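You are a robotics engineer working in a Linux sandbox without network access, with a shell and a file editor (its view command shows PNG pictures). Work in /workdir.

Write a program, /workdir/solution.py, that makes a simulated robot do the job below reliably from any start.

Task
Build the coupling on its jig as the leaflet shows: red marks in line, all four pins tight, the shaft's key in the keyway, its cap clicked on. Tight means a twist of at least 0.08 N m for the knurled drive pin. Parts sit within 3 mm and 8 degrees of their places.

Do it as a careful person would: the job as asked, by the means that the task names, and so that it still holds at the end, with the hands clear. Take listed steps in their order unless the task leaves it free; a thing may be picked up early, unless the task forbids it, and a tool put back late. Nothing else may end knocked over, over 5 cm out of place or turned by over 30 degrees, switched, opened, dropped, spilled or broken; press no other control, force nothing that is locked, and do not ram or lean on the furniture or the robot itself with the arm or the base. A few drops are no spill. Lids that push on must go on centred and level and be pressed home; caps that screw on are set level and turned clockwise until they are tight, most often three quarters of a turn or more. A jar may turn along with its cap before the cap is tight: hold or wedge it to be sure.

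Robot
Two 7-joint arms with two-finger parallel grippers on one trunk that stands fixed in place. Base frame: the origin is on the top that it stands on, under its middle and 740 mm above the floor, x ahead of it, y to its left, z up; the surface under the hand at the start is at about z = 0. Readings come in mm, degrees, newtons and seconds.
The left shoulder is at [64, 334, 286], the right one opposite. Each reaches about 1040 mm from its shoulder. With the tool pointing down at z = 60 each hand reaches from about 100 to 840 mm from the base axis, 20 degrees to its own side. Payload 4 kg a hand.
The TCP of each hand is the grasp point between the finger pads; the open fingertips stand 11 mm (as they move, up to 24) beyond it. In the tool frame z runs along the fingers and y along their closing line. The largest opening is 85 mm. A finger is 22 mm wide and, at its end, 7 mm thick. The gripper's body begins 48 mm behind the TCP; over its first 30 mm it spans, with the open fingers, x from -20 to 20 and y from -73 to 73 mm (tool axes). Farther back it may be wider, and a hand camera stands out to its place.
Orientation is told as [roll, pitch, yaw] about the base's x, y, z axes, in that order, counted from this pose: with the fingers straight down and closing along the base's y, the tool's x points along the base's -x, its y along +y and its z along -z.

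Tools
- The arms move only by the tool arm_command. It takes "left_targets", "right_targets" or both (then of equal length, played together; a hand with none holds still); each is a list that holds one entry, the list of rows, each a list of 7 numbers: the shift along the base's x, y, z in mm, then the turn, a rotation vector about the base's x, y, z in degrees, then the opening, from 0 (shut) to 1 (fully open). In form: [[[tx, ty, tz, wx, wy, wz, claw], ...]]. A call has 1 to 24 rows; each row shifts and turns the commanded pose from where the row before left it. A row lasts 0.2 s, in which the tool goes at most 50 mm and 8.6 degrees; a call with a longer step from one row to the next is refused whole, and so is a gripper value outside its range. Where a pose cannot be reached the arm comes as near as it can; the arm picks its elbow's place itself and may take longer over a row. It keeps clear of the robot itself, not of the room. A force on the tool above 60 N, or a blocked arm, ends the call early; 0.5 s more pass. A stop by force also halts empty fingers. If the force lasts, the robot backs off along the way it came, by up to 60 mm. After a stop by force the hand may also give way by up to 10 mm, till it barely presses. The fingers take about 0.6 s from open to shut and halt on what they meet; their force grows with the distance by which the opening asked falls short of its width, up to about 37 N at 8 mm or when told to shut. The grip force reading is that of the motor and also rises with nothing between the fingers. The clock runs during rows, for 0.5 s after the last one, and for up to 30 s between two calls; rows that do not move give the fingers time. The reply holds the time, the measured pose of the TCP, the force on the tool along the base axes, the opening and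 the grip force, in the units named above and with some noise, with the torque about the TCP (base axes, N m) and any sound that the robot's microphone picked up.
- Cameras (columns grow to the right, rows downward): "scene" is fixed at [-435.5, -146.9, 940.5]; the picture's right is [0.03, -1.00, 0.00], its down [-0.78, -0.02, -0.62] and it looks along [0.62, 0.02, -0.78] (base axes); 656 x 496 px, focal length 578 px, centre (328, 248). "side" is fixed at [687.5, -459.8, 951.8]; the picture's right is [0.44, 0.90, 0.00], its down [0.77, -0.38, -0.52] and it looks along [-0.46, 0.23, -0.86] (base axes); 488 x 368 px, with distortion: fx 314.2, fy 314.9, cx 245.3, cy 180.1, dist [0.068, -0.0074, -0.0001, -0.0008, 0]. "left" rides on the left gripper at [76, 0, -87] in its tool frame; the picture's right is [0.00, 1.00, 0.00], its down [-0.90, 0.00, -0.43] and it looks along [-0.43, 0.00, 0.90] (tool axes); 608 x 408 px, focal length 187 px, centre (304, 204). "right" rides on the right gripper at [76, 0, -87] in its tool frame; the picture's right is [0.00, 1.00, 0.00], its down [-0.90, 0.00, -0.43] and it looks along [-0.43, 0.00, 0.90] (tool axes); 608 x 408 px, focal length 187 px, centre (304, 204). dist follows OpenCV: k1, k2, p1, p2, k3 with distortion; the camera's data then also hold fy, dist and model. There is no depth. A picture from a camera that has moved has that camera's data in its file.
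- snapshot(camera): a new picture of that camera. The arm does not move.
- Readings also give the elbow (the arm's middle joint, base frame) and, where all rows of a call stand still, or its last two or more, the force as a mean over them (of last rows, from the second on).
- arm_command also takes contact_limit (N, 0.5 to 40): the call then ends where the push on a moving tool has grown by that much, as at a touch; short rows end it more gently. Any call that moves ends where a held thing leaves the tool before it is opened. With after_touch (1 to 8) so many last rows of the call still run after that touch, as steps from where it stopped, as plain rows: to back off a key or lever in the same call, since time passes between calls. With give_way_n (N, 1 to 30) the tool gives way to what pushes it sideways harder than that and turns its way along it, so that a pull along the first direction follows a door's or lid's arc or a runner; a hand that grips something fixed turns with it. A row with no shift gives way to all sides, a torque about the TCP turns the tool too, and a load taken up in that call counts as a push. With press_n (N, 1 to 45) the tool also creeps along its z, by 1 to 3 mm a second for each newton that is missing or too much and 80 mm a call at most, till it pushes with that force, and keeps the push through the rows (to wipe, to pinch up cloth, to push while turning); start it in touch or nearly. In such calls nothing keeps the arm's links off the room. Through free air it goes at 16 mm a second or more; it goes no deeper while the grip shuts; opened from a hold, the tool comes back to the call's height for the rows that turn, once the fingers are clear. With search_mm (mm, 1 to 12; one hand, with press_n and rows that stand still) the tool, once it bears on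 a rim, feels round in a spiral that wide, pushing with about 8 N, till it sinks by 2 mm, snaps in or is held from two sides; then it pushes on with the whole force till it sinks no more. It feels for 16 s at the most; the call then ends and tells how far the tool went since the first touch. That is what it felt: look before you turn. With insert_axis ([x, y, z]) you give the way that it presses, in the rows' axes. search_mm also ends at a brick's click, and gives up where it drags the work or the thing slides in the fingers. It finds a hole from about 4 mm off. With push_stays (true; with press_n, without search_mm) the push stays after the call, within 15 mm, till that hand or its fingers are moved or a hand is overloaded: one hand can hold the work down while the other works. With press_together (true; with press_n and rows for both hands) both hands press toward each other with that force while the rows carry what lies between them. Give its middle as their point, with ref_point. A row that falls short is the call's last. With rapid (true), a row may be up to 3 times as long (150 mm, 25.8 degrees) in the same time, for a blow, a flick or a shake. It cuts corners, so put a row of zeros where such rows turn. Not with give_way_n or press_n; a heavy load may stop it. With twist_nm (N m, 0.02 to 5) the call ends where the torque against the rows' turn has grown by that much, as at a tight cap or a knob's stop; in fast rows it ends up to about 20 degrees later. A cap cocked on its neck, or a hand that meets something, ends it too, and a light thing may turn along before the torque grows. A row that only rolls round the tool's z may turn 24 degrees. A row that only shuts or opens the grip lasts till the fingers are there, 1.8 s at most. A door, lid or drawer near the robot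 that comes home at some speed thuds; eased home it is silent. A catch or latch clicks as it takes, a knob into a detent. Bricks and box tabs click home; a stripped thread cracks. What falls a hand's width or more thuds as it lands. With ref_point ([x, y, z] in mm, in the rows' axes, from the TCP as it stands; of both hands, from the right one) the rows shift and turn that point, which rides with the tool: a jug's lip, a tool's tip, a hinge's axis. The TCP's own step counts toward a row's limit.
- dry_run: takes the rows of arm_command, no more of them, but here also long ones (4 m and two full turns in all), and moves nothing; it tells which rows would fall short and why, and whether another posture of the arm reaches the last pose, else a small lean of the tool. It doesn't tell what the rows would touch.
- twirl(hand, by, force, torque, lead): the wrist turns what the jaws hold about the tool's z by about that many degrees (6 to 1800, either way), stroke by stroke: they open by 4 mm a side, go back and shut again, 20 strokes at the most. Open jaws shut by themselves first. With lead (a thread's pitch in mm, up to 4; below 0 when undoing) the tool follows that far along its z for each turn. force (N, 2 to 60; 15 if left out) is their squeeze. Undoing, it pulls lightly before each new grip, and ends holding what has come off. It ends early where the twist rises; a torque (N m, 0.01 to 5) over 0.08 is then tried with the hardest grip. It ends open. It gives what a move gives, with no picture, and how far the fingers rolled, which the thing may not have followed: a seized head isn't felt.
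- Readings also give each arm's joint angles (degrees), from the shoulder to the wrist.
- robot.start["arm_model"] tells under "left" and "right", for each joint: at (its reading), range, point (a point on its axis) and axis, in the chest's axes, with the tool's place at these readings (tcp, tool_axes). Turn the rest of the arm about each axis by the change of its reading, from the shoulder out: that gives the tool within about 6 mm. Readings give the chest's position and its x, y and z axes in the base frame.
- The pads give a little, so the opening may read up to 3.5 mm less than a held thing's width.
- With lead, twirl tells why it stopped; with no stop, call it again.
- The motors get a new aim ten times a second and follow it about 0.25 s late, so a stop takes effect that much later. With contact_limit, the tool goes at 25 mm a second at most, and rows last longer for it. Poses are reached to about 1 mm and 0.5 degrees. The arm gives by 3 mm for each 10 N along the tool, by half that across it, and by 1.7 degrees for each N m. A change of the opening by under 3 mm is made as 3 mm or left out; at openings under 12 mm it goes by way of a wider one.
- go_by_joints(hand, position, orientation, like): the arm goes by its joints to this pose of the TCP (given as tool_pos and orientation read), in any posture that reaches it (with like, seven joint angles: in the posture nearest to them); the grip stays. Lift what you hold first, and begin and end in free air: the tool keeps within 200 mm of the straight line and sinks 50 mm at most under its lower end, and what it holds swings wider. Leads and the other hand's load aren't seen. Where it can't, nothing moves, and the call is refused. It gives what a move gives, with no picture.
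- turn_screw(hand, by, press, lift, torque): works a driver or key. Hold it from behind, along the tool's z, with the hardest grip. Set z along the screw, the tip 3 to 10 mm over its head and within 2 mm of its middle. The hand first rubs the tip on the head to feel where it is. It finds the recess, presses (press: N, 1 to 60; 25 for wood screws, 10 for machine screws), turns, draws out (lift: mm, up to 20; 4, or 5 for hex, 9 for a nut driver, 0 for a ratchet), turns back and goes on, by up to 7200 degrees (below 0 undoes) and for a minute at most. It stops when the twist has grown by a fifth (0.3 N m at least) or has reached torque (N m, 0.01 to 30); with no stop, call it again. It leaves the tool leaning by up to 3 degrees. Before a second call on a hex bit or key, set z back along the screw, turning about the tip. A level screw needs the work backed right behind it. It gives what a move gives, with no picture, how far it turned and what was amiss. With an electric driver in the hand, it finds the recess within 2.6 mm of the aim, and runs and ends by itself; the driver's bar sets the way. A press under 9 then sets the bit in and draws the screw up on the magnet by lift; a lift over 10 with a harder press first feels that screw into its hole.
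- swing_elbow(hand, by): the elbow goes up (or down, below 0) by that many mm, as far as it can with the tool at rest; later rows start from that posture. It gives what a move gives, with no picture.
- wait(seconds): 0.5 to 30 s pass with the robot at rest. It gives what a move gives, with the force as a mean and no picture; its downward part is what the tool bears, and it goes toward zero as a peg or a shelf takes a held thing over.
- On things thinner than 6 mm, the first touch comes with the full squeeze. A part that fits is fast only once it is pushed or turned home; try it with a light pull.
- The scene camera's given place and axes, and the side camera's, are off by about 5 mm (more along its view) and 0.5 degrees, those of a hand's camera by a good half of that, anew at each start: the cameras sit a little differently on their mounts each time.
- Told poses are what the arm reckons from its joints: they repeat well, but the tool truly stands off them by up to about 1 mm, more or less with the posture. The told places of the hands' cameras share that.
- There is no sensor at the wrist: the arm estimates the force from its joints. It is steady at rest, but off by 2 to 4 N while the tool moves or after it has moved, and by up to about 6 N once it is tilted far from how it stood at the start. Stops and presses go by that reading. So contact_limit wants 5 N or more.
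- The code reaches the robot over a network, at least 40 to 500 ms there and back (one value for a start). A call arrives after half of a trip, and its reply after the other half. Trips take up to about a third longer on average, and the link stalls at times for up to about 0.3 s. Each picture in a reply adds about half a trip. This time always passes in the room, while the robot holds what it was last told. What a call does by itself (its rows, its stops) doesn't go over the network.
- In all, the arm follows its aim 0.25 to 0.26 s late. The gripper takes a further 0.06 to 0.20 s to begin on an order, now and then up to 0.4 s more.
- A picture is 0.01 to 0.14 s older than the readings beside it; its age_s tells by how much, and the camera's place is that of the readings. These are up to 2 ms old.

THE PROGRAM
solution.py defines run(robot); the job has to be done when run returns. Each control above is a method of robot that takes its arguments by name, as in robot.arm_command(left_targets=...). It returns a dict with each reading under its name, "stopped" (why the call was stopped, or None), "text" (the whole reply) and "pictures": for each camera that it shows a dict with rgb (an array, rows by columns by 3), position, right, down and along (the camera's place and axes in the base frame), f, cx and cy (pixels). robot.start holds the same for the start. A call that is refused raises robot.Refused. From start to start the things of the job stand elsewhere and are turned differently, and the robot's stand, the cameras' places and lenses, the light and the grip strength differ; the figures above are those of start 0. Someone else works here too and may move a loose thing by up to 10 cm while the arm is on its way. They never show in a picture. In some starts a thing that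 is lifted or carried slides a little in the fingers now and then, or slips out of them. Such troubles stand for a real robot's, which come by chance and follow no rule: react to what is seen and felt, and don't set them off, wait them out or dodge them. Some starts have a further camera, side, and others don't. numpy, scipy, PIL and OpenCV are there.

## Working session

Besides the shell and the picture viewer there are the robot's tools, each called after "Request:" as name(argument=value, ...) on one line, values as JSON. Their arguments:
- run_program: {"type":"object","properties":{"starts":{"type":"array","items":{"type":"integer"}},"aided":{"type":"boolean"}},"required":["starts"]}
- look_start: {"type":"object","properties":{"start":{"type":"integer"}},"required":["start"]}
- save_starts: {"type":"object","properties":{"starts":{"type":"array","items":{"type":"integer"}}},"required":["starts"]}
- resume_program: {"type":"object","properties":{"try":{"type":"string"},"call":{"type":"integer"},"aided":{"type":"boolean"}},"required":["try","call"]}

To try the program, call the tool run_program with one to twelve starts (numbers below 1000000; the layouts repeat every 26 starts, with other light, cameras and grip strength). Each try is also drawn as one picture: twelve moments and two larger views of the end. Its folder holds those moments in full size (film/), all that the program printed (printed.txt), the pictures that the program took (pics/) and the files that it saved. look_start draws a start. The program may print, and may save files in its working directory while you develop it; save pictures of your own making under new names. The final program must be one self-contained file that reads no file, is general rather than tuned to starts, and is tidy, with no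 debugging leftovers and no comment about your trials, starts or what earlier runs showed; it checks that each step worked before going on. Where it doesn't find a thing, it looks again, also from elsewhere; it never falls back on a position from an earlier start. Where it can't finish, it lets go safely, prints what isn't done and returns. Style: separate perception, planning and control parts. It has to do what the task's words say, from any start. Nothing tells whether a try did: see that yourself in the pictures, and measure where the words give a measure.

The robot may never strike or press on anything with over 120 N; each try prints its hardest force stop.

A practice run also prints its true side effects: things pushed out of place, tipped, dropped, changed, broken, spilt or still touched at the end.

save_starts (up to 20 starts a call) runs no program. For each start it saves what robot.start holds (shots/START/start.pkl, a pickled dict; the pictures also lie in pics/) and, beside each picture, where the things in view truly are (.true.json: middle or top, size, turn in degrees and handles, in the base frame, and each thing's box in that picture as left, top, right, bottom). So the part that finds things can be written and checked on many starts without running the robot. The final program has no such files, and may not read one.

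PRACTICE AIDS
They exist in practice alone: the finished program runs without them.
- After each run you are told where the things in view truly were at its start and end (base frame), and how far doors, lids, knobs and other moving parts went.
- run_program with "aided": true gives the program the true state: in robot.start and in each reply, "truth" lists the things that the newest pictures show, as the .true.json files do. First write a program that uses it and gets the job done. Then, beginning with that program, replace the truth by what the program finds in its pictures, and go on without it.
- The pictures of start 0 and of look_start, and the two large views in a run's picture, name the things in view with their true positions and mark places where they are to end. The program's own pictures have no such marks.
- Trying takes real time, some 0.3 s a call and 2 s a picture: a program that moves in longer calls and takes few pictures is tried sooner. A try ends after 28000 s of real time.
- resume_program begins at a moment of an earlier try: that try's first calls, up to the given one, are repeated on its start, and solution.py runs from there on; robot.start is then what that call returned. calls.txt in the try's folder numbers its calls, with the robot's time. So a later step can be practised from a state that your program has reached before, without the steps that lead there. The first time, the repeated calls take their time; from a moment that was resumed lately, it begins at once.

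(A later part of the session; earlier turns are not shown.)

```bash
cd /workdir && cat src/30_vision.py src/35_edges.py
```

```text
# ======================================================================================
# Perception
# ======================================================================================

def ramp(values, zero, one):
    return np.clip((values - zero) / (one - zero), 0.0, 1.0)


def sample(image, pixels):
    pixels = np.asarray(pixels, np.float32)
    return cv2.remap(image, pixels[..., 0], pixels[..., 1], cv2.INTER_LINEAR, borderMode=cv2.BORDER_CONSTANT)


class View:
    """One picture with its camera, what the robot and the leaflet hide of it, and its colours by class."""

    FAR = 5000.0

    def __init__(self, name, picture, robot_spheres):
        self.name = name
        self.told = make_pose(picture["position"], unit([picture[k] for k in ("right", "down", "along")]).T)
        self.pose = self.told
        self.lens = np.array([[picture["f"], 0, picture["cx"] - 0.5],
                              [0, picture.get("fy", picture["f"]), picture["cy"] - 0.5], [0, 0, 1]])
        rgb = np.ascontiguousarray(picture["rgb"][..., :3])
        if "dist" in picture:
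            rgb = cv2.undistort(rgb, self.lens, np.array(picture["dist"], float))
        self.rgb = cv2.GaussianBlur(rgb.astype(np.float32), (0, 0), 0.6)
        self.size = rgb.shape[1::-1]
        self.open_range = np.full(rgb.shape[:2], self.FAR, np.float32)  # how far each pixel sees before something hides it
        self.hide_spheres(robot_spheres)
        self.classes = {name: np.uint8(255.0 * share + 0.5) for name, share in self._classify().items()}

    @property
    def visible(self):
        return self.open_range >= self.FAR

    def colour(self, name):
        """How far each pixel belongs to a colour class, from 0 to 1."""
        return self.classes[name] / np.float32(255.0)

    def project(self, points, pose=None):
        pose = self.pose if pose is None else pose
        local = (points - pose[:3, 3]) @ pose[:3, :3] @ self.lens.T
        return local[..., :2] / np.maximum(local[..., 2:], 1.0)

    def rays(self, stride):
        columns, rows = np.meshgrid(*[np.arange(0, n, stride) + (stride - 1) / 2 for n in self.size])
        pixels = np.stack([columns, rows, np.ones_like(rows)], -1)
        return unit(pixels @ np.linalg.inv(self.lens).T @ self.pose[:3, :3].T).astype(np.float32)

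    def hide_spheres(self, spheres):
        toward = spheres[:, :3] - self.pose[:3, 3]
        distance = np.linalg.norm(toward, axis=1)
        radius = spheres[:, 3] + 2.0 + 0.008 * distance
        outside = distance > radius + 20.0
        edge = np.sqrt(1.0 - (radius[outside] / distance[outside]) ** 2)
        hidden = self.rays(4) @ unit(toward[outside]).T.astype(np.float32) > edge
        self._hide(np.where(hidden, np.float32(distance - radius)[outside], np.float32(self.FAR)).min(-1, initial=self.FAR))

    def hide_block(self, block):
        slopes = self.rays(4) @ block.normals.T
        ranges = (block.offsets - block.normals @ self.pose[:3, 3]) / np.where(np.abs(slopes) < 1e-6, 1e-6, slopes)
        enter, leave = np.where(slopes < 0, ranges, 0.0).max(-1), np.where(slopes < 0, self.FAR, ranges).min(-1)
        self._hide(np.where(enter < leave, enter, self.FAR))

    def _hide(self, ranges):
        ranges = cv2.resize(np.float32(ranges), self.size, interpolation=cv2.INTER_NEAREST)
        self.open_range = np.minimum(self.open_range, cv2.erode(ranges, np.ones((3, 3))))

    def shows(self, points):
        """Whether points (n x 3 or m x n x 3) are in the picture with nothing known to hide them."""
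        pixels = np.round(self.project(points))
        ranges = sample(self.open_range, pixels.reshape(-1, *pixels.shape[-2:])).reshape(pixels.shape[:-1])
        return ranges > np.linalg.norm(points - self.pose[:3, 3], axis=-1)

    def _classify(self):
        """Soft colour classes, taken relative to the blue bench so that the light drops out."""
        log = np.log(self.rgb + 6.0)
        blue, light = log[..., 2] - log[..., 0], log.mean(-1)
        likely = (light > np.log(60.0)) & (log[..., 2] - log[..., 1] > 0.06) & self.visible
        if likely.sum() < 500:
            likely = np.ones_like(likely)
        level = np.percentile(blue[likely], 80)
        for _ in range(3):
            level = np.median(blue[likely & (np.abs(blue - level) < 0.07)])
        log = log - np.median(log[likely & (np.abs(blue - level) < 0.07)], axis=0)
        warm, red, light = log[..., 0] - log[..., 2], log[..., 0] - log[..., 1], log.mean(-1)
        bench = ramp(warm, 0.21, 0.11) * ramp(red, -0.22, -0.12) * ramp(light, -1.15, -0.85) * ramp(light, 0.6, 0.4)
        plain = (1.0 - bench) * ramp(warm, 0.85, 0.6)
        pure_red = ramp(red - 0.62 * warm, -0.03, 0.1)
        return {"bench": bench,
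                "shade": ramp(light, 0.0, -1.0),
                "dark": plain * ramp(light, 0.0, -0.35),
                "pale": plain * ramp(light, -0.5, -0.15),
                "orange": ramp(warm, 0.6, 1.0) * (1.0 - pure_red),
                "red": ramp(red, 0.4, 0.7) * pure_red}


class TopView:
    """Several pictures fused into maps of a part of the bench, one for each height and colour."""

    def __init__(self, views, centre, half_size, step):
        self.views, self.step = views, step
        self.count = (2 * np.asarray(half_size, float) / step * np.ones(2)).astype(int) + 1
        self.corner = np.asarray(centre[:2], float) - (self.count - 1) / 2 * step
        self.cells = np.dstack([*np.meshgrid(*[c + step * np.arange(n) for c, n in zip(self.corner, self.count)]),
                                np.zeros(self.count[::-1])])
        self.weights = [view.visible * cv2.resize(np.maximum(-view.rays(8)[..., 2], 0.0) ** 4, view.size)
                        for view in views]
        self.layers = {}

    def layer(self, height, colour):
        """How much each cell shows that colour ("not ..." turns it round); 0 where nothing sees it."""
        if (height, colour) not in self.layers:
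            total, seen = 0.0, 1e-4
            for view, weight in zip(self.views, self.weights):
                shade = view.colour(colour.removeprefix("not "))
                shade = 1.0 - shade if colour.startswith("not ") else shade
                plane = np.array([[self.step, 0, 0], [0, self.step, 0], [*self.corner, height] - view.pose[:3, 3]])
                both = cv2.warpPerspective(np.dstack([shade * weight, weight]).astype(np.float32),
                                           view.lens @ view.pose[:3, :3].T @ plane.T, tuple(self.count),
                                           flags=cv2.INTER_LINEAR | cv2.WARP_INVERSE_MAP)
                sharpness = (view.lens[0, 0] / max(view.pose[2, 3] - height, 60.0)) ** 2
                total, seen = total + sharpness * both[..., 0], seen + sharpness * both[..., 1]
            self.layers[height, colour] = (total / seen).astype(np.float32)
        return self.layers[height, colour]

    def match(self, pattern, yaws=(0.0,)):
        """Best score and yaw in each cell for a pattern: groups of (points, colour, weight)."""
        pad = int(max(np.linalg.norm(points[:, :2], axis=1).max() for points, _, _ in pattern) / self.step) + 2
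        padded = {(z, colour): np.pad(self.layer(z, colour), pad)
                  for points, colour, _ in pattern for z in set(points[:, 2])}
        columns, rows = self.count
        best, best_yaw = np.zeros((rows, columns), np.float32), np.zeros((rows, columns))
        for yaw in yaws:
            score = np.ones((rows, columns), np.float32)
            for points, colour, weight in pattern:
                offsets = np.round((points @ spin(2, yaw).T)[:, :2] / self.step).astype(int) + pad
                share = sum(padded[z, colour][j:j + rows, i:i + columns] for (i, j), z in zip(offsets, points[:, 2]))
                score *= (share / len(points)) ** weight
            best_yaw[score > best] = yaw
            best = np.maximum(best, score)
        return best, best_yaw

    def peak(self, score, yaw):
        """The best cell of a match, as (score, place, yaw)."""
        smooth = cv2.GaussianBlur(score, (0, 0), 1.0)
        index = np.unravel_index(np.argmax((smooth + score) * (score > 0)), score.shape)
        return float(score[index]), self.cells[index].copy(), float(yaw[index])


def search(views, pattern, centre, half_size, steps):
    """Coarse to fine search for one turnable thing; steps are (mm, degrees). Gives score and pose."""
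    yaw, spread = 0.0, 180.0
    for step, yaw_step in steps:
        top = TopView(views, centre, half_size, step)
        score, centre, yaw = top.peak(*top.match(pattern, yaw + np.arange(-spread, spread, yaw_step)))
        half_size, spread = 3 * step + max(np.abs(p[:, :2]).max() for p, _, _ in pattern), 1.5 * yaw_step
    return score, upright(centre, yaw)


def box_top(box, inset):
    x, y, length, width, height = box
    return grid(x + np.array([-1, 1]) * (length / 2 - inset), y + np.linspace(-1, 1, 6) * (width / 2 - inset), [height])


def box_surroundings(box, distance):
    x, y, length, width, _ = box
    ends = grid([x], y + np.array([-1, 1]) * (width / 2 + distance), [0])
    return np.vstack([ends, grid(x + np.array([-1, 1]) * (length / 2 + distance),
                                 y + np.linspace(-0.5, 0.5, 4) * width, [0])])


def find_jig(views):
    """The fixed flange on its dark plate between the two racks."""
    pattern = [(np.vstack([circle(53, JIG_TOP, 16), circle(23, JIG_TOP, 6)]), "pale", 1.0),
               (circle(72, JIG_TOP, 16), "not pale", 1.0),
               (box_top(JIG_PLATE, 8), "not bench", 0.5),
               (np.vstack([box_top(rack, 8) for rack in RACKS]), "dark", 1.0),
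               (np.vstack([box_surroundings(box, 14) for box in (JIG_PLATE, *RACKS)]), "bench", 1.0)]
    return search(views, pattern, (300, 0), (650, 800), [(8, 4), (2, 1)])


def leaflet_face(across, rise):
    points = grid([0], across, rise)
    points[:, 0] = LEAFLET[1] / 2 - points[:, 2] * np.tan(np.radians(LEAFLET_LEAN))
    return points


def find_leaflet(views, jig):
    """The white card that leans back from the jig."""
    half, depth = LEAFLET[0] / 2, LEAFLET[1]
    across = np.linspace(8 - half, half - 8, 9)
    pattern = [(leaflet_face(across, [8]), "pale", 1.0),
               (leaflet_face([8 - half, half - 8], [8, 40, 80, 130]), "pale", 1.0),
               (leaflet_face(across, [130, 250]), "pale", 0.5),
               (grid([depth / 2 + 10], across, [0]), "bench", 1.0),
               (leaflet_face([-10 - half, half + 10], [0, 8, 40]), "bench", 1.0)]
    return search(views, pattern, apply(jig, [(-280, 0, 0)])[0], 560, [(6, 3), (2, 1)])


def find_back_wall(views, jig):
    """How far behind the jig the bench ends."""
    top = TopView(views, apply(jig, [(-300, 0, 0)])[0], 800, 6)
    behind = -(top.cells - jig[:3, 3]) @ jig[:3, 0]
    beside = np.abs((top.cells - jig[:3, 3]) @ jig[:3, 1])
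    cells = behind[(top.layer(0.0, "bench") > 0.4) & (beside < 600) & (behind > 0)]
    counts, edges = np.histogram(cells, np.arange(0, 900, 12))
    return float(edges[np.argmax(counts < 8)])



def outline(kind, eye):
    """Points and tangents, in the thing's frame, of the rims and silhouettes that an eye sees of it."""
    points, tangents, profile = [], [], kind.looks or kind.profile
    rims = [(r - kind.bevel, z, 0, 0) for r, z0, z1 in profile for z in (z0 + kind.chamfer, z1 - kind.chamfer)]
    for radius, z, x, y in rims + list(kind.mouths):
        count = int(np.clip(3 * radius, 20, 110))
        points.append(circle(radius, z, count, (x, y)))
        tangents.append(np.cross(UP, circle(1.0, 0.0, count)))
    distance = np.hypot(*eye[:2])
    for radius, z0, z1 in profile:
        if distance > radius + 1.0:
            aside = np.degrees(np.arccos(radius / distance)) * np.array([-1, 1])
            feet = (radius - kind.bevel / 2) * direction(azimuth_of(eye) + aside)
            seen_length = (z1 - z0) * distance / np.hypot(distance, eye[2] - (z0 + z1) / 2)
            heights = np.linspace(z0, z1, int(min(seen_length / 2.0, 9.0)) + 2)[1:-1]
            points.append((feet[:, None] + heights[:, None] * UP).reshape(-1, 3))
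            tangents.append(np.broadcast_to(UP, points[-1].shape))
    points, tangents = np.vstack(points), np.vstack(tangents)
    rays = sight_lines(points, eye)
    seen = np.ones(len(points), bool)
    for radius, z0, z1 in profile:
        within = np.hypot(rays[..., 0], rays[..., 1]) < radius - kind.bevel - 0.1
        seen &= ~(within & (np.abs(rays[..., 2] - (z0 + z1) / 2) < (z1 - z0) / 2 - kind.chamfer - 0.05)).any(-1)
    return points[seen], tangents[seen]


def sight_lines(points, eye):
    return points[:, None] + np.geomspace(0.4, 110.0, 30)[:, None] * unit(eye - points)[:, None]


class Edges:
    """The edges that a thing should show in one view, and where the picture has them."""

    def __init__(self, view, kind, pose, solids):
        self.view = view
        eye = view.pose[:3, 3]
        points, tangents = outline(kind, apply(np.linalg.inv(pose), [eye])[0])
        places = apply(pose, points)
        seen = view.shows(places)
        for solid in solids:
            seen &= (solid.gap(sight_lines(places, eye)[:, 16:]) > 0).all(-1)
        self.points = points[seen]
        along = view.project(apply(pose, self.points + 0.1 * tangents[seen])) - self.pixels(pose)
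        self.normals = unit(along)[:, ::-1] * [1, -1]
        self.found, self.weights = self.pixels(pose), np.zeros(len(self.points))

    def pixels(self, pose, camera=None):
        return self.view.project(apply(pose, self.points), camera)

    def _contrast(self, pixels):
        ahead, behind = (cv2.remap(self.view.rgb, *np.moveaxis(np.float32(pixels + half * self.normals), -1, 0),
                                   cv2.INTER_CUBIC) for half in (0.5, -0.5))
        return np.linalg.norm(ahead - behind, axis=-1)

    def strength(self, poses):
        """For each pose, how much contrast the picture has across the edges."""
        return np.tanh(self._contrast(self.pixels(poses)) / 30.0).sum(-1)

    def measure(self, pose, reach):
        """Finds the strongest edge within so many pixels of each point."""
        offsets = np.arange(-reach, reach + 0.01, 0.125)
        pixels = self.pixels(pose) + offsets[:, None, None] * self.normals
        contrast = self._contrast(pixels)
        best = contrast.argmax(0)
        self.found = pixels[best, np.arange(len(best))]
        self.weights = np.clip(contrast.max(0) / 30.0, 0.0, 1.0) * (best > 0) * (best < len(offsets) - 1)

    def misses(self, pose, camera=None):
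        return ((self.pixels(pose, camera) - self.found) * self.normals).sum(-1) * self.weights


def slid(pose, moves, frame):
    """The pose shifted and turned by each move (x, y, yaw) in the xy plane of a frame."""
    moves = np.asarray(moves, float)
    return frame @ upright(moves * [1, 1, 0], moves[..., 2]) @ np.linalg.inv(frame) @ pose


def offset_pose(numbers):
    """The pose for a shift (mm) and a rotation vector (degrees)."""
    return make_pose(numbers[..., :3], Rotation.from_rotvec(numbers[..., 3:6], degrees=True).as_matrix())


def edges_in(views, kind, pose, solids):
    return [edges for edges in (Edges(view, kind, pose, solids) for view in views) if len(edges.points) > 10]


def polish(views, kind, pose, solids, frame, freedoms, reaches=(2.0, 1.5, 1.25), stiffness=0.01):
    """Moves a thing by some of a frame's six freedoms until its edges lie on the nearest ones in the pictures.

    Gives the share of them that do, and the pose."""
    def moved(numbers):
        return frame @ offset_pose(numbers @ np.eye(6)[freedoms]) @ np.linalg.inv(frame) @ pose

    for reach in reaches:
        edges = edges_in(views, kind, pose, solids)
        if not edges:
            return 0.0, pose
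        for e in edges:
            e.measure(pose, reach)
        pose = moved(least_squares(lambda n: np.concatenate([e.misses(moved(n)) for e in edges] + [stiffness * n]),
                                   np.zeros(len(freedoms)), loss="cauchy", f_scale=0.4, ftol=1e-4).x)
    return np.concatenate([(np.abs(e.misses(pose)) < 0.5) & (e.weights > 0.3) for e in edges]).mean(), pose


def fit_edges(views, kind, pose, solids, spread=4.0, turn=0.0, frame=None):
    """Searches a plane, the level one unless a frame is given, for the place where a thing's edges show."""
    frame = upright(Part(kind, pose).middle) if frame is None else frame
    edges = edges_in(views, kind, pose, solids)
    if not edges:
        return 0.0, pose
    shifts = np.linspace(-spread, spread, 2 * int(spread) + 1)
    poses = slid(pose, grid(shifts, shifts, np.linspace(-turn, turn, 2 * int(turn / 2.5) + 1)), frame)
    pose = poses[np.argmax(sum(e.strength(poses) for e in edges))]
    return polish(views, kind, pose, solids, frame, [0, 1, 5] if turn else [0, 1])


CAMERA_DOUBT = np.array([0.02, 0.02, 0.02, 0.4, 0.4, 0.4])  # pixels of misfit for each mm and degree


def calibrate_camera(views, jig):
    """How a hand camera sits off its told place, from views of the jig. Gives that, the jig and the misfit."""
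    pivot = upright(jig[:3, 3])
    poses = [fit_edges([view], JIG, jig, [], 18.0, 3.0)[1] for view in views]
    numbers = np.zeros(9)
    for reach in (1.5, 2.0, 1.5):
        edges = [Edges(view, JIG, pose, []) for view, pose in zip(views, poses)]
        edges = [(e, pose) for e, pose in zip(edges, poses) if len(e.points) > 10]
        for e, pose in edges:
            e.measure(pose, reach)

        def misses(n):
            return np.concatenate([e.misses(slid(jig, n[6:], pivot), e.view.told @ offset_pose(n)) for e, _ in edges]
                                  + [np.tile(n[:6] * CAMERA_DOUBT, 100)])

        for scale in (3.0, 0.4):
            numbers = least_squares(misses, numbers, loss="cauchy", f_scale=scale).x
        poses = [slid(jig, numbers[6:], pivot)] * len(views)
        for view in views:
            view.pose = view.told @ offset_pose(numbers)
    matched = (np.abs(misses(numbers)[:-600]) < 0.6) & (np.concatenate([e.weights for e, _ in edges]) > 0.3)
    return offset_pose(numbers), poses[0], matched.mean()
```

```bash
cd /workdir && cat src/36_parts.py src/37_strays.py
```

```text
def part_pattern(kind):
    """What a loose part looks like from above, about its middle; x points to its mark or along a pin to its head."""
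    top = kind.length
    if kind is PIN:
        return [(grid([10, 15, 20, 26], [-4.5, 0, 4.5], [10]), "dark", 1.0),
                (grid([-26, -21, -16, -11], [0], [12]), "pale", 1.0),
                (np.vstack([grid([10, 18, 26], [-15, 15], [5]), grid([37], [-4, 4], [5])]), "bench", 1.0),
                (np.vstack([grid([-24, -16, -8], [-11, 11], [9]), [(-38, 0, 9)]]), "not pale", 1.0)]
    around = (circle(kind.radius + 9, 4, 16), "bench", 0.5)
    if kind is FLANGE:
        return [(np.vstack([circle(55, 12, 20), circle(31, 12, 10)]), "pale", 1.0), (circle(68, 6, 20), "bench", 1.0),
                (grid([36, 42, 48, 54], [0], [12]), "red", 0.3)]
    colour, radii = kind.colours[0], {BUSH: [8.5], SPACER: [14, 18], CAP: [4, 9]}.get(kind, [2, 7])
    return [(np.vstack([circle(r, top, 12) for r in radii]), colour, 1.5),
            (circle(kind.radius + 5, top, 16), "not " + colour, 1.5), around]


def open_bench(station, points, boxes, margin):
    """Whether points lie clear of the jig's flange, of these boxes and of the stock at the wall."""
    x, y, _ = np.moveaxis((points - station.jig[:3, 3]) @ station.jig[:3, :3], -1, 0)
    free = (np.hypot(x, y) > FLANGE_RADIUS) & (x > STOCK_DEPTH - 80 - station.wall) & (np.abs(y) < WORK_ASIDE)
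    for box_x, box_y, length, width, _ in boxes:
        free &= (np.abs(x - box_x) > length / 2 + margin) | (np.abs(y - box_y) > width / 2 + margin)
    return free


def in_the_open(station, part):
    """Whether nothing but the bench is under a part."""
    axis = np.array([part.point(z) for z in np.linspace(0.0, part.kind.length, 5)])
    return open_bench(station, axis, (JIG_PLATE, *RACKS), 0.0).all()


def find_parts(views, station, centre, half_size, step, kinds, least):
    """The loose parts that the views show in a part of the bench, as (score, part), the surest first."""
    top = TopView(views, centre, half_size, step)
    free, found = open_bench(station, top.cells, RACKS, 0.0), []
    for kind in kinds:
        score, yaw = top.match(part_pattern(kind), np.arange(0, 360, 7.5) if kind in (PIN, FLANGE) else [0.0])
        score *= free
        for _ in range(kind.count + 3):
            value, place, turn = top.peak(score, yaw)
            if value > least:
                found.append((value, Part(kind, resting_pose(kind, place, turn))))
            score[np.linalg.norm(top.cells - place, axis=-1) < 1.5 * kind.radius + 4] = 0
    kept = []
    for value, part in sorted(found, key=lambda pair: -pair[0]):
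        if not any(overlap(part, other) for _, other in kept):
            kept.append((value, part))
    return kept


def overlap(part, other):
    a, b = (np.array([p.point(z)[:2] for z in np.linspace(6, p.kind.length - 6, 6)]) for p in (part, other))
    return np.linalg.norm(a[:, None] - b, axis=-1).min() < 0.7 * (part.kind.radius + other.kind.radius)


def best_views(views, point, count):
    """The views that show a point largest."""
    def size(view):
        toward = point - view.pose[:3, 3]
        return view.shows(point + circle(8.0, 0.0, 6)).all() * view.lens[0, 0] * -toward[2] / (toward @ toward)

    return [view for view in sorted(views, key=size, reverse=True)[:count] if size(view) > 0]


def refine_part(views, part, solids):
    """Sets a loose part's place and turn on the level by its edges; gives the share of them that the views bear out."""
    turn = 5.0 if part.kind is FLANGE or part.lying else 0.0
    share, part.pose = fit_edges(views, part.kind, part.pose, solids, 4.0, turn)
    return share


def turn_to_mark(views, flange):
    """Turns the flange's pose to its red mark; gives how plainly that shows."""
    turns = flange.pose @ upright((0, 0, 0), np.arange(0.0, 360.0, 1.0))
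    marks = apply(turns, grid([36, 42, 48, 54], [-1.5, 1.5], [FLANGE_PLATE]))
    red = sum(sample(view.colour("red"), view.project(marks)).mean(-1) for view in views) / len(views)
    flange.pose = turns[np.argmax(red)]
    return red.max()


def key_at_foot(views, shaft, solids):
    """Looks for the shaft's black key at its foot. Gives how plainly it shows, and the pose turned to it."""
    heights = np.arange(5.0, 24.0, 3.0)
    key = np.vstack([grid([12.2], [-1.5, 0.0, 1.5], heights), grid([10.8], [-1.8, 1.8], heights)])
    beside = np.array([10.3 * direction(a) + z * UP for a in (-42.0, -32.0, 32.0, 42.0) for z in heights])
    turns = np.arange(0.0, 360.0, 1.0)
    poses = shaft @ upright((0, 0, 0), turns)
    middles = apply(poses, [(12.0, 0.0, 14.0)])[:, 0]
    total, weight = np.zeros(len(turns)), np.zeros(len(turns))
    for view in views:
        eye = view.pose[:3, 3]
        toward = apply(np.linalg.inv(poses), [eye])[:, 0] - 14.0 * UP
        facing = ramp(unit(toward[:, :2])[:, 0], 0.35, 0.7) * ramp(np.hypot(*unit(toward[0])[:2]), 0.15, 0.4)
        facing *= view.shows(middles) * (least_gap(solids, sight_lines(middles, eye)[:, 16:], np.zeros(14)) > 0)
        inside, outside = (sample(view.colour("shade"), view.project(apply(poses, p))).mean(-1) for p in (key, beside))
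        total, weight = total + facing * (inside - outside), weight + facing
    score = total / (weight + 0.15)
    best = np.argmax(score)
    near = np.arange(best - 20, best + 21)
    crest = np.maximum(score[near % 360] - 0.6 * score[best], 0.0) + 1e-9
    return score[best], shaft @ upright((0, 0, 0), np.average(near, weights=crest))


def turn_to_key(views, shaft, solids):
    """Turns the shaft's pose to its key, at whichever end that is; tells whether the views show it."""
    ends = [key_at_foot(views, end.pose, solids) for end in (shaft, shaft.reversed())]
    plainness, pose = max(ends, key=lambda pair: pair[0])
    if plainness > 0.35:
        shaft.pose = pose
    return plainness > 0.35


def key_step(views, shaft):
    """How much a lying shaft's looks change where its key would end; a key on the bench shows only as a thin strip."""
    steps = []
    for view in views:
        across = unit(np.cross(shaft.pose[:3, 2], view.pose[:3, 3] - shaft.middle))
        along = np.array([shaft.point(z) for z in (*np.linspace(20.0, 30.0, 8), *np.linspace(34.0, 42.0, 8))])
        strip = along[:, None] + np.arange(-16.0, 16.1, 0.5)[:, None] * across
        keyed, plain = sample(np.log(view.rgb + 6.0), view.project(strip)).reshape(2, 8, -1, 3).mean(1)
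        change = keyed - plain - gaussian_filter1d(keyed - plain, 3.0, axis=0)
        steps.append(np.sort(np.linalg.norm(change, axis=-1) * view.shows(strip).all(0))[-4:].mean())
    return np.linalg.norm(steps)


def list_parts(views, station):
    """The likeliest loose parts on the whole bench, as many of each kind as the coupling takes."""
    rated = []
    for score, part in find_parts(views, station, station.jig[:3, 3], 680, 2.0, KINDS, 0.25):
        share = refine_part(best_views(views, part.middle, 3), part, [])
        if share > 0.25 and score * share > 0.1:
            rated.append((score * share, part))
    rated.sort(key=lambda pair: -pair[0])
    return [part for kind in KINDS for part in [p for _, p in rated if p.kind is kind][:kind.count]]


class ColourVolume:
    """For each point of a box, how well all the views that see it agree on a colour there."""

    STEP = 2.0

    def __init__(self, views, colours, solids, centre, half_size):
        self.half_counts = np.ceil(np.asarray(half_size) / (3 * self.STEP)).astype(int) * 3 + 1
        self.corner, shape = centre - self.STEP * self.half_counts, tuple(2 * self.half_counts + 1)
        first = self.corner + self.STEP * np.moveaxis(np.indices((3, *shape[1:])), 0, -1)
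        slabs = [self._slab(views, colours, solids, first + (self.STEP * k, 0, 0)) for k in range(0, shape[0], 3)]
        self.values = dict(zip(colours, np.concatenate(slabs, 1)))

    @staticmethod
    def _slab(views, colours, solids, cells):
        points, coarse = cells.reshape(3, -1, 3), cells[1, 1::3, 1::3]
        doubt, seen = np.zeros((len(colours), *points.shape[:2])), 0.0
        for view in views:
            lines = sight_lines(coarse.reshape(-1, 3), view.pose[:3, 3])[:, 14::2]
            free = np.reshape(least_gap(solids, lines, np.zeros(lines.shape[1]), 1.0) > 0, coarse.shape[:2])
            free = np.kron(free, np.ones((3, 3))).ravel() * view.shows(points)
            pixels, seen = view.project(points), seen + free
            doubt += [free * (1.0 - sample(view.colour(colour), pixels)) ** 2 for colour in colours]
        trust = (1.0 - 0.6 ** (seen + 1)) * np.all([solid.gap(points) > -2.0 for solid in solids], axis=0)
        return np.float32(trust * np.exp(-2.0 * doubt)).reshape(-1, *cells.shape[:3])

    def at(self, colour, points):
        return map_coordinates(self.values[colour], np.moveaxis(points - self.corner, -1, 0) / self.STEP, order=1)

    def best_shift(self, probes, reach):
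        """Where, within reach of the box's middle, weighted points fit best: as (score, place)."""
        low = self.half_counts - np.int32(np.asarray(reach) / self.STEP)
        size = 2 * (self.half_counts - low) + 1
        total = np.zeros(size, np.float32)
        for colour, points, weight in probes:
            for i, j, k in low + np.round(points / self.STEP).astype(int):
                total += weight * self.values[colour][i:i + size[0], j:j + size[1], k:k + size[2]]
        return total.max(), self.corner + self.STEP * (low + np.unravel_index(total.argmax(), size))


def colour_probes(kind):
    """Points about a part's middle as (colour, points, weight): those in it count for, those round it against."""
    probes = []
    for (radius, z0, z1), colour in zip(kind.looks or kind.profile, kind.colours):
        heights = np.linspace(z0 + 1.5, z1 - 1.5, int((z1 - z0) / 12) + 2)
        count = 8 if radius < 15.0 else 14
        inside = np.vstack([circle(max(radius - 2.0, 0.6 * radius), z, count) for z in heights])
        outside = np.vstack([circle(radius + 3.5, z, count) for z in heights]
                            + [circle(0.7 * radius, z, count) for z in (z0 - 3.5, z1 + 3.5) if not 0 < z < kind.length])
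        share = (z1 - z0) / kind.length
        probes += [(colour, points - kind.length / 2 * UP, sign * share / len(points))
                   for points, sign in ((inside, 1), (outside, -1))]
    return probes


def fit_stray(views, kind, place, reach, solids):
    """A part that may lie any way within reach (x, y, z) of a place. Gives how sure that is, and the part."""
    probes, random = colour_probes(kind), np.random.default_rng(0)
    half_size = np.add(reach, np.hypot(kind.radius, kind.length / 2) + 6.0)
    volume = ColourVolume(views, set(kind.colours), solids, place, half_size)
    guesses = []
    for rise in range(90, -1 if kind.reversible or kind is FLANGE else -91, -15):
        for heading in np.linspace(0, 360, max(1, round(24 * np.cos(np.radians(rise)))), endpoint=False):
            axes = lying_pose(kind, place, heading, rise)[:3, :3]
            score, middle = volume.best_shift([(c, points @ axes.T, w) for c, points, w in probes], reach)
            guesses.append((score, make_pose(middle, axes)))
    distinct = []
    for _, frame in sorted(guesses, key=lambda guess: -guess[0]):
        if all(frame[:3, 2] @ f[:3, 2] < 0.9 or np.linalg.norm(frame[:3, 3] - f[:3, 3]) > 10.0 for f in distinct):
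            distinct.append(frame)

    def colour_score(frames):
        return sum(w * volume.at(c, apply(frames, points)).sum(-1) for c, points, w in probes)

    rated = []
    for frame in distinct[:8]:
        for size in (1.0, 0.6, 0.3):
            frames = frame @ offset_pose(size * random.normal(0, 1, (300, 6)) * [1.5, 1.5, 1.5, 5.0, 5.0, 0.0])
            frame = frames[np.argmax(colour_score(frames))]
        part = Part(kind, frame @ upright(-kind.length / 2 * UP))
        for guess in [part] if kind.reversible or len(kind.profile) > 1 else [part, part.reversed()]:
            share = polish_stray(views, guess, solids)
            rated.append((share * np.sqrt(max(colour_score(guess.pose @ upright(kind.length / 2 * UP)), 0.01)), guess))
    return max(rated, key=lambda pair: pair[0])


def fit_on_metal(views, kind, place, solids):
    """A part that stands, lies or leans about a hole in a surface of its own colour, so that only its edges tell it."""
    poses = [upright(place + shift) for shift in grid([-28, 28], [-28, 28], [0])]
    poses += [lying_pose(kind, place + kind.radius * UP, heading) for heading in np.arange(0.0, 180.0, 12.0)]
    poses = [fit_edges(views, kind, pose, solids, 30.0)[1] for pose in poses]
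    leans = grid(np.arange(-20, 21, 2), np.arange(-20, 21, 2), [0, -3, -6, -9, -12])
    askew = offset_pose(np.column_stack([place + leans[:, 2:] * UP, leans * (1, 1, 0)]))
    strength = sum((edges.strength(askew) for edges in edges_in(views, kind, upright(place), solids)), np.zeros(len(askew)))
    parts = [Part(kind, pose) for pose in (*poses, *askew[np.argsort(strength)[-4:]])]
    return max(((0.45 * polish_stray(views, part, solids), part) for part in parts), key=lambda pair: pair[0])


def fit_standing(views, kind, place, solids):
    """A polished part that stands about a place; its sides mirror the bench, so only its top and its edges tell it."""
    top = TopView(views, place, 70.0, 1.5)
    score, middle, _ = top.peak(*top.match(part_pattern(kind)))
    part = Part(kind, resting_pose(kind, middle, 0.0))
    return score * refine_part(views, part, solids) * (not misplaced(part, solids)), part


def misplaced(part, solids):
    """Whether a part would take up room that something else has, or hang in the air."""
    spheres = part_spheres(part.kind, part.pose)
    gaps = least_gap(solids, spheres[:, None, :3], np.zeros(1))
    return (gaps < 0.0).mean() >= 0.4 or (gaps - spheres[:, 3]).min() > 6.0


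def polish_stray(views, part, solids):
    """Sets a part's whole pose by its edges; gives the share of them that the views bear out, or 0 if it cannot be there."""
    kind = part.kind
    if kind is FLANGE:
        turn_to_mark(views, part)
    frame, freedoms = part.pose @ upright(kind.length / 2 * UP), list(range(6 if kind is FLANGE else 5))
    share, part.pose = polish(views, kind, part.pose, solids, frame, freedoms, (2.5, 2.0, 1.25))
    if kind.reversible and part.tilt > 90.0:
        part.pose = part.reversed().pose
    return 0.0 if misplaced(part, solids) else share


def settle_stray(views, part, solids):
    """Sets a part that nearly stands or lies on the open bench exactly so."""
    kind, axis = part.kind, part.pose[:3, 2]
    if min(part.tilt, 180.0 - part.tilt) < 12.0 and abs(part.middle[2] - kind.length / 2) < 4.0:
        axis, height = np.sign(axis[2]) * UP, kind.length / 2
    elif abs(part.tilt - 90.0) < 12.0 and abs(part.middle[2] - kind.radius) < 4.0:
        axis, height = unit(axis * (1, 1, 0)), kind.radius
    else:
        return
    across = unit(np.cross(axis, part.pose[:3, 0]))
    part.pose = make_pose(part.middle * (1, 1, 0) + height * UP - kind.length / 2 * axis,
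                          np.column_stack([np.cross(across, axis), across, axis]))
    refine_part(views, part, solids)


def shows_colours(view, part):
    """Whether a view has the part's colours where it is taken to be."""
    shares = []
    for (radius, z0, z1), colour in zip(part.kind.profile, part.kind.colours):
        core = [circle(0.4 * radius, z, 6) for z in np.linspace(z0, z1, 7)[1:-1]]
        shares.append(sample(view.colour(colour), view.project(apply(part.pose, core))))
    return np.mean(shares) > 0.6


def shows_in_seat(views, part, solids, least):
    """Whether views from all sides show a part in that pose on the jig: that share of its edges, and its top's colour."""
    kind = part.kind
    top = apply(part.pose, circle(0.7 * kind.profile[-1][0], kind.length, 12))[None]
    colour = np.concatenate([sample(view.colour(kind.colours[-1]), view.project(top))[view.shows(top)] for view in views])
    return colour.sum() > 0.45 * len(colour) and fit_edges(views, kind, part.pose, solids, 1.0)[0] > least


def hide_listed(view, station):
    """Blanks the floor, the jig and the listed parts out of a view, and gives it."""
    view.hide_block(Block(station.jig, [(-1, 0, 0, -BENCH_FRONT), (0, 0, 1, 0), (0, 0, -1, 0)], 1.0))
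    walls = [(*direction(azimuth), FLANGE_RADIUS) for azimuth in np.arange(0.0, 360.0, 30.0)]
    view.hide_block(Block(station.jig, [*walls, (0, 0, 1, JIG_TOP), (0, 0, -1, -JIG_PLATE[4])], 1.0))
    for part in station.parts:
        view.hide_spheres(part_spheres(part.kind, part.pose))
    return view


def unexplained_spots(views, station, kind, near, half_size, tried):
    """Untried places on the bench where the views show a patch of this kind's colours and size, the likeliest first."""
    top = TopView(views, near, half_size, 3.0)
    size = np.sqrt(kind.radius * max(kind.radius, kind.length / 2)) / 3.0
    too_wide = cv2.getStructuringElement(cv2.MORPH_ELLIPSE, (2 * int(kind.radius / 3.0) + 9,) * 2)
    score = np.zeros(top.cells.shape[:2], np.float32)
    for colour in set(kind.colours):
        free = open_bench(station, top.cells, (JIG_PLATE, *RACKS) if colour == "dark" else (), 4.0)
        for height in (12.0, max(30.0, kind.length * (kind is not PIN))):
            shown = cv2.morphologyEx(top.layer(height, colour), cv2.MORPH_TOPHAT, too_wide) * free
            patch = cv2.GaussianBlur(shown, (0, 0), 0.5 * size) - 2.0 * cv2.GaussianBlur(shown, (0, 0), 3.0 * size)
            score = np.maximum(score, patch)
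    score *= 0.6 + 0.4 * np.exp(-np.linalg.norm((top.cells - near)[..., :2], axis=-1) / 150.0)
    spots = []
    while score.max() > 0.1 and len(spots) < 4:
        spot = top.cells[np.unravel_index(score.argmax(), score.shape)]
        score[np.linalg.norm(top.cells - spot, axis=-1) < kind.radius + kind.length / 2 + 10.0] = 0.0
        if all(np.linalg.norm(spot - other) > 15.0 for other in tried):
            spots.append(spot)
    return spots
```

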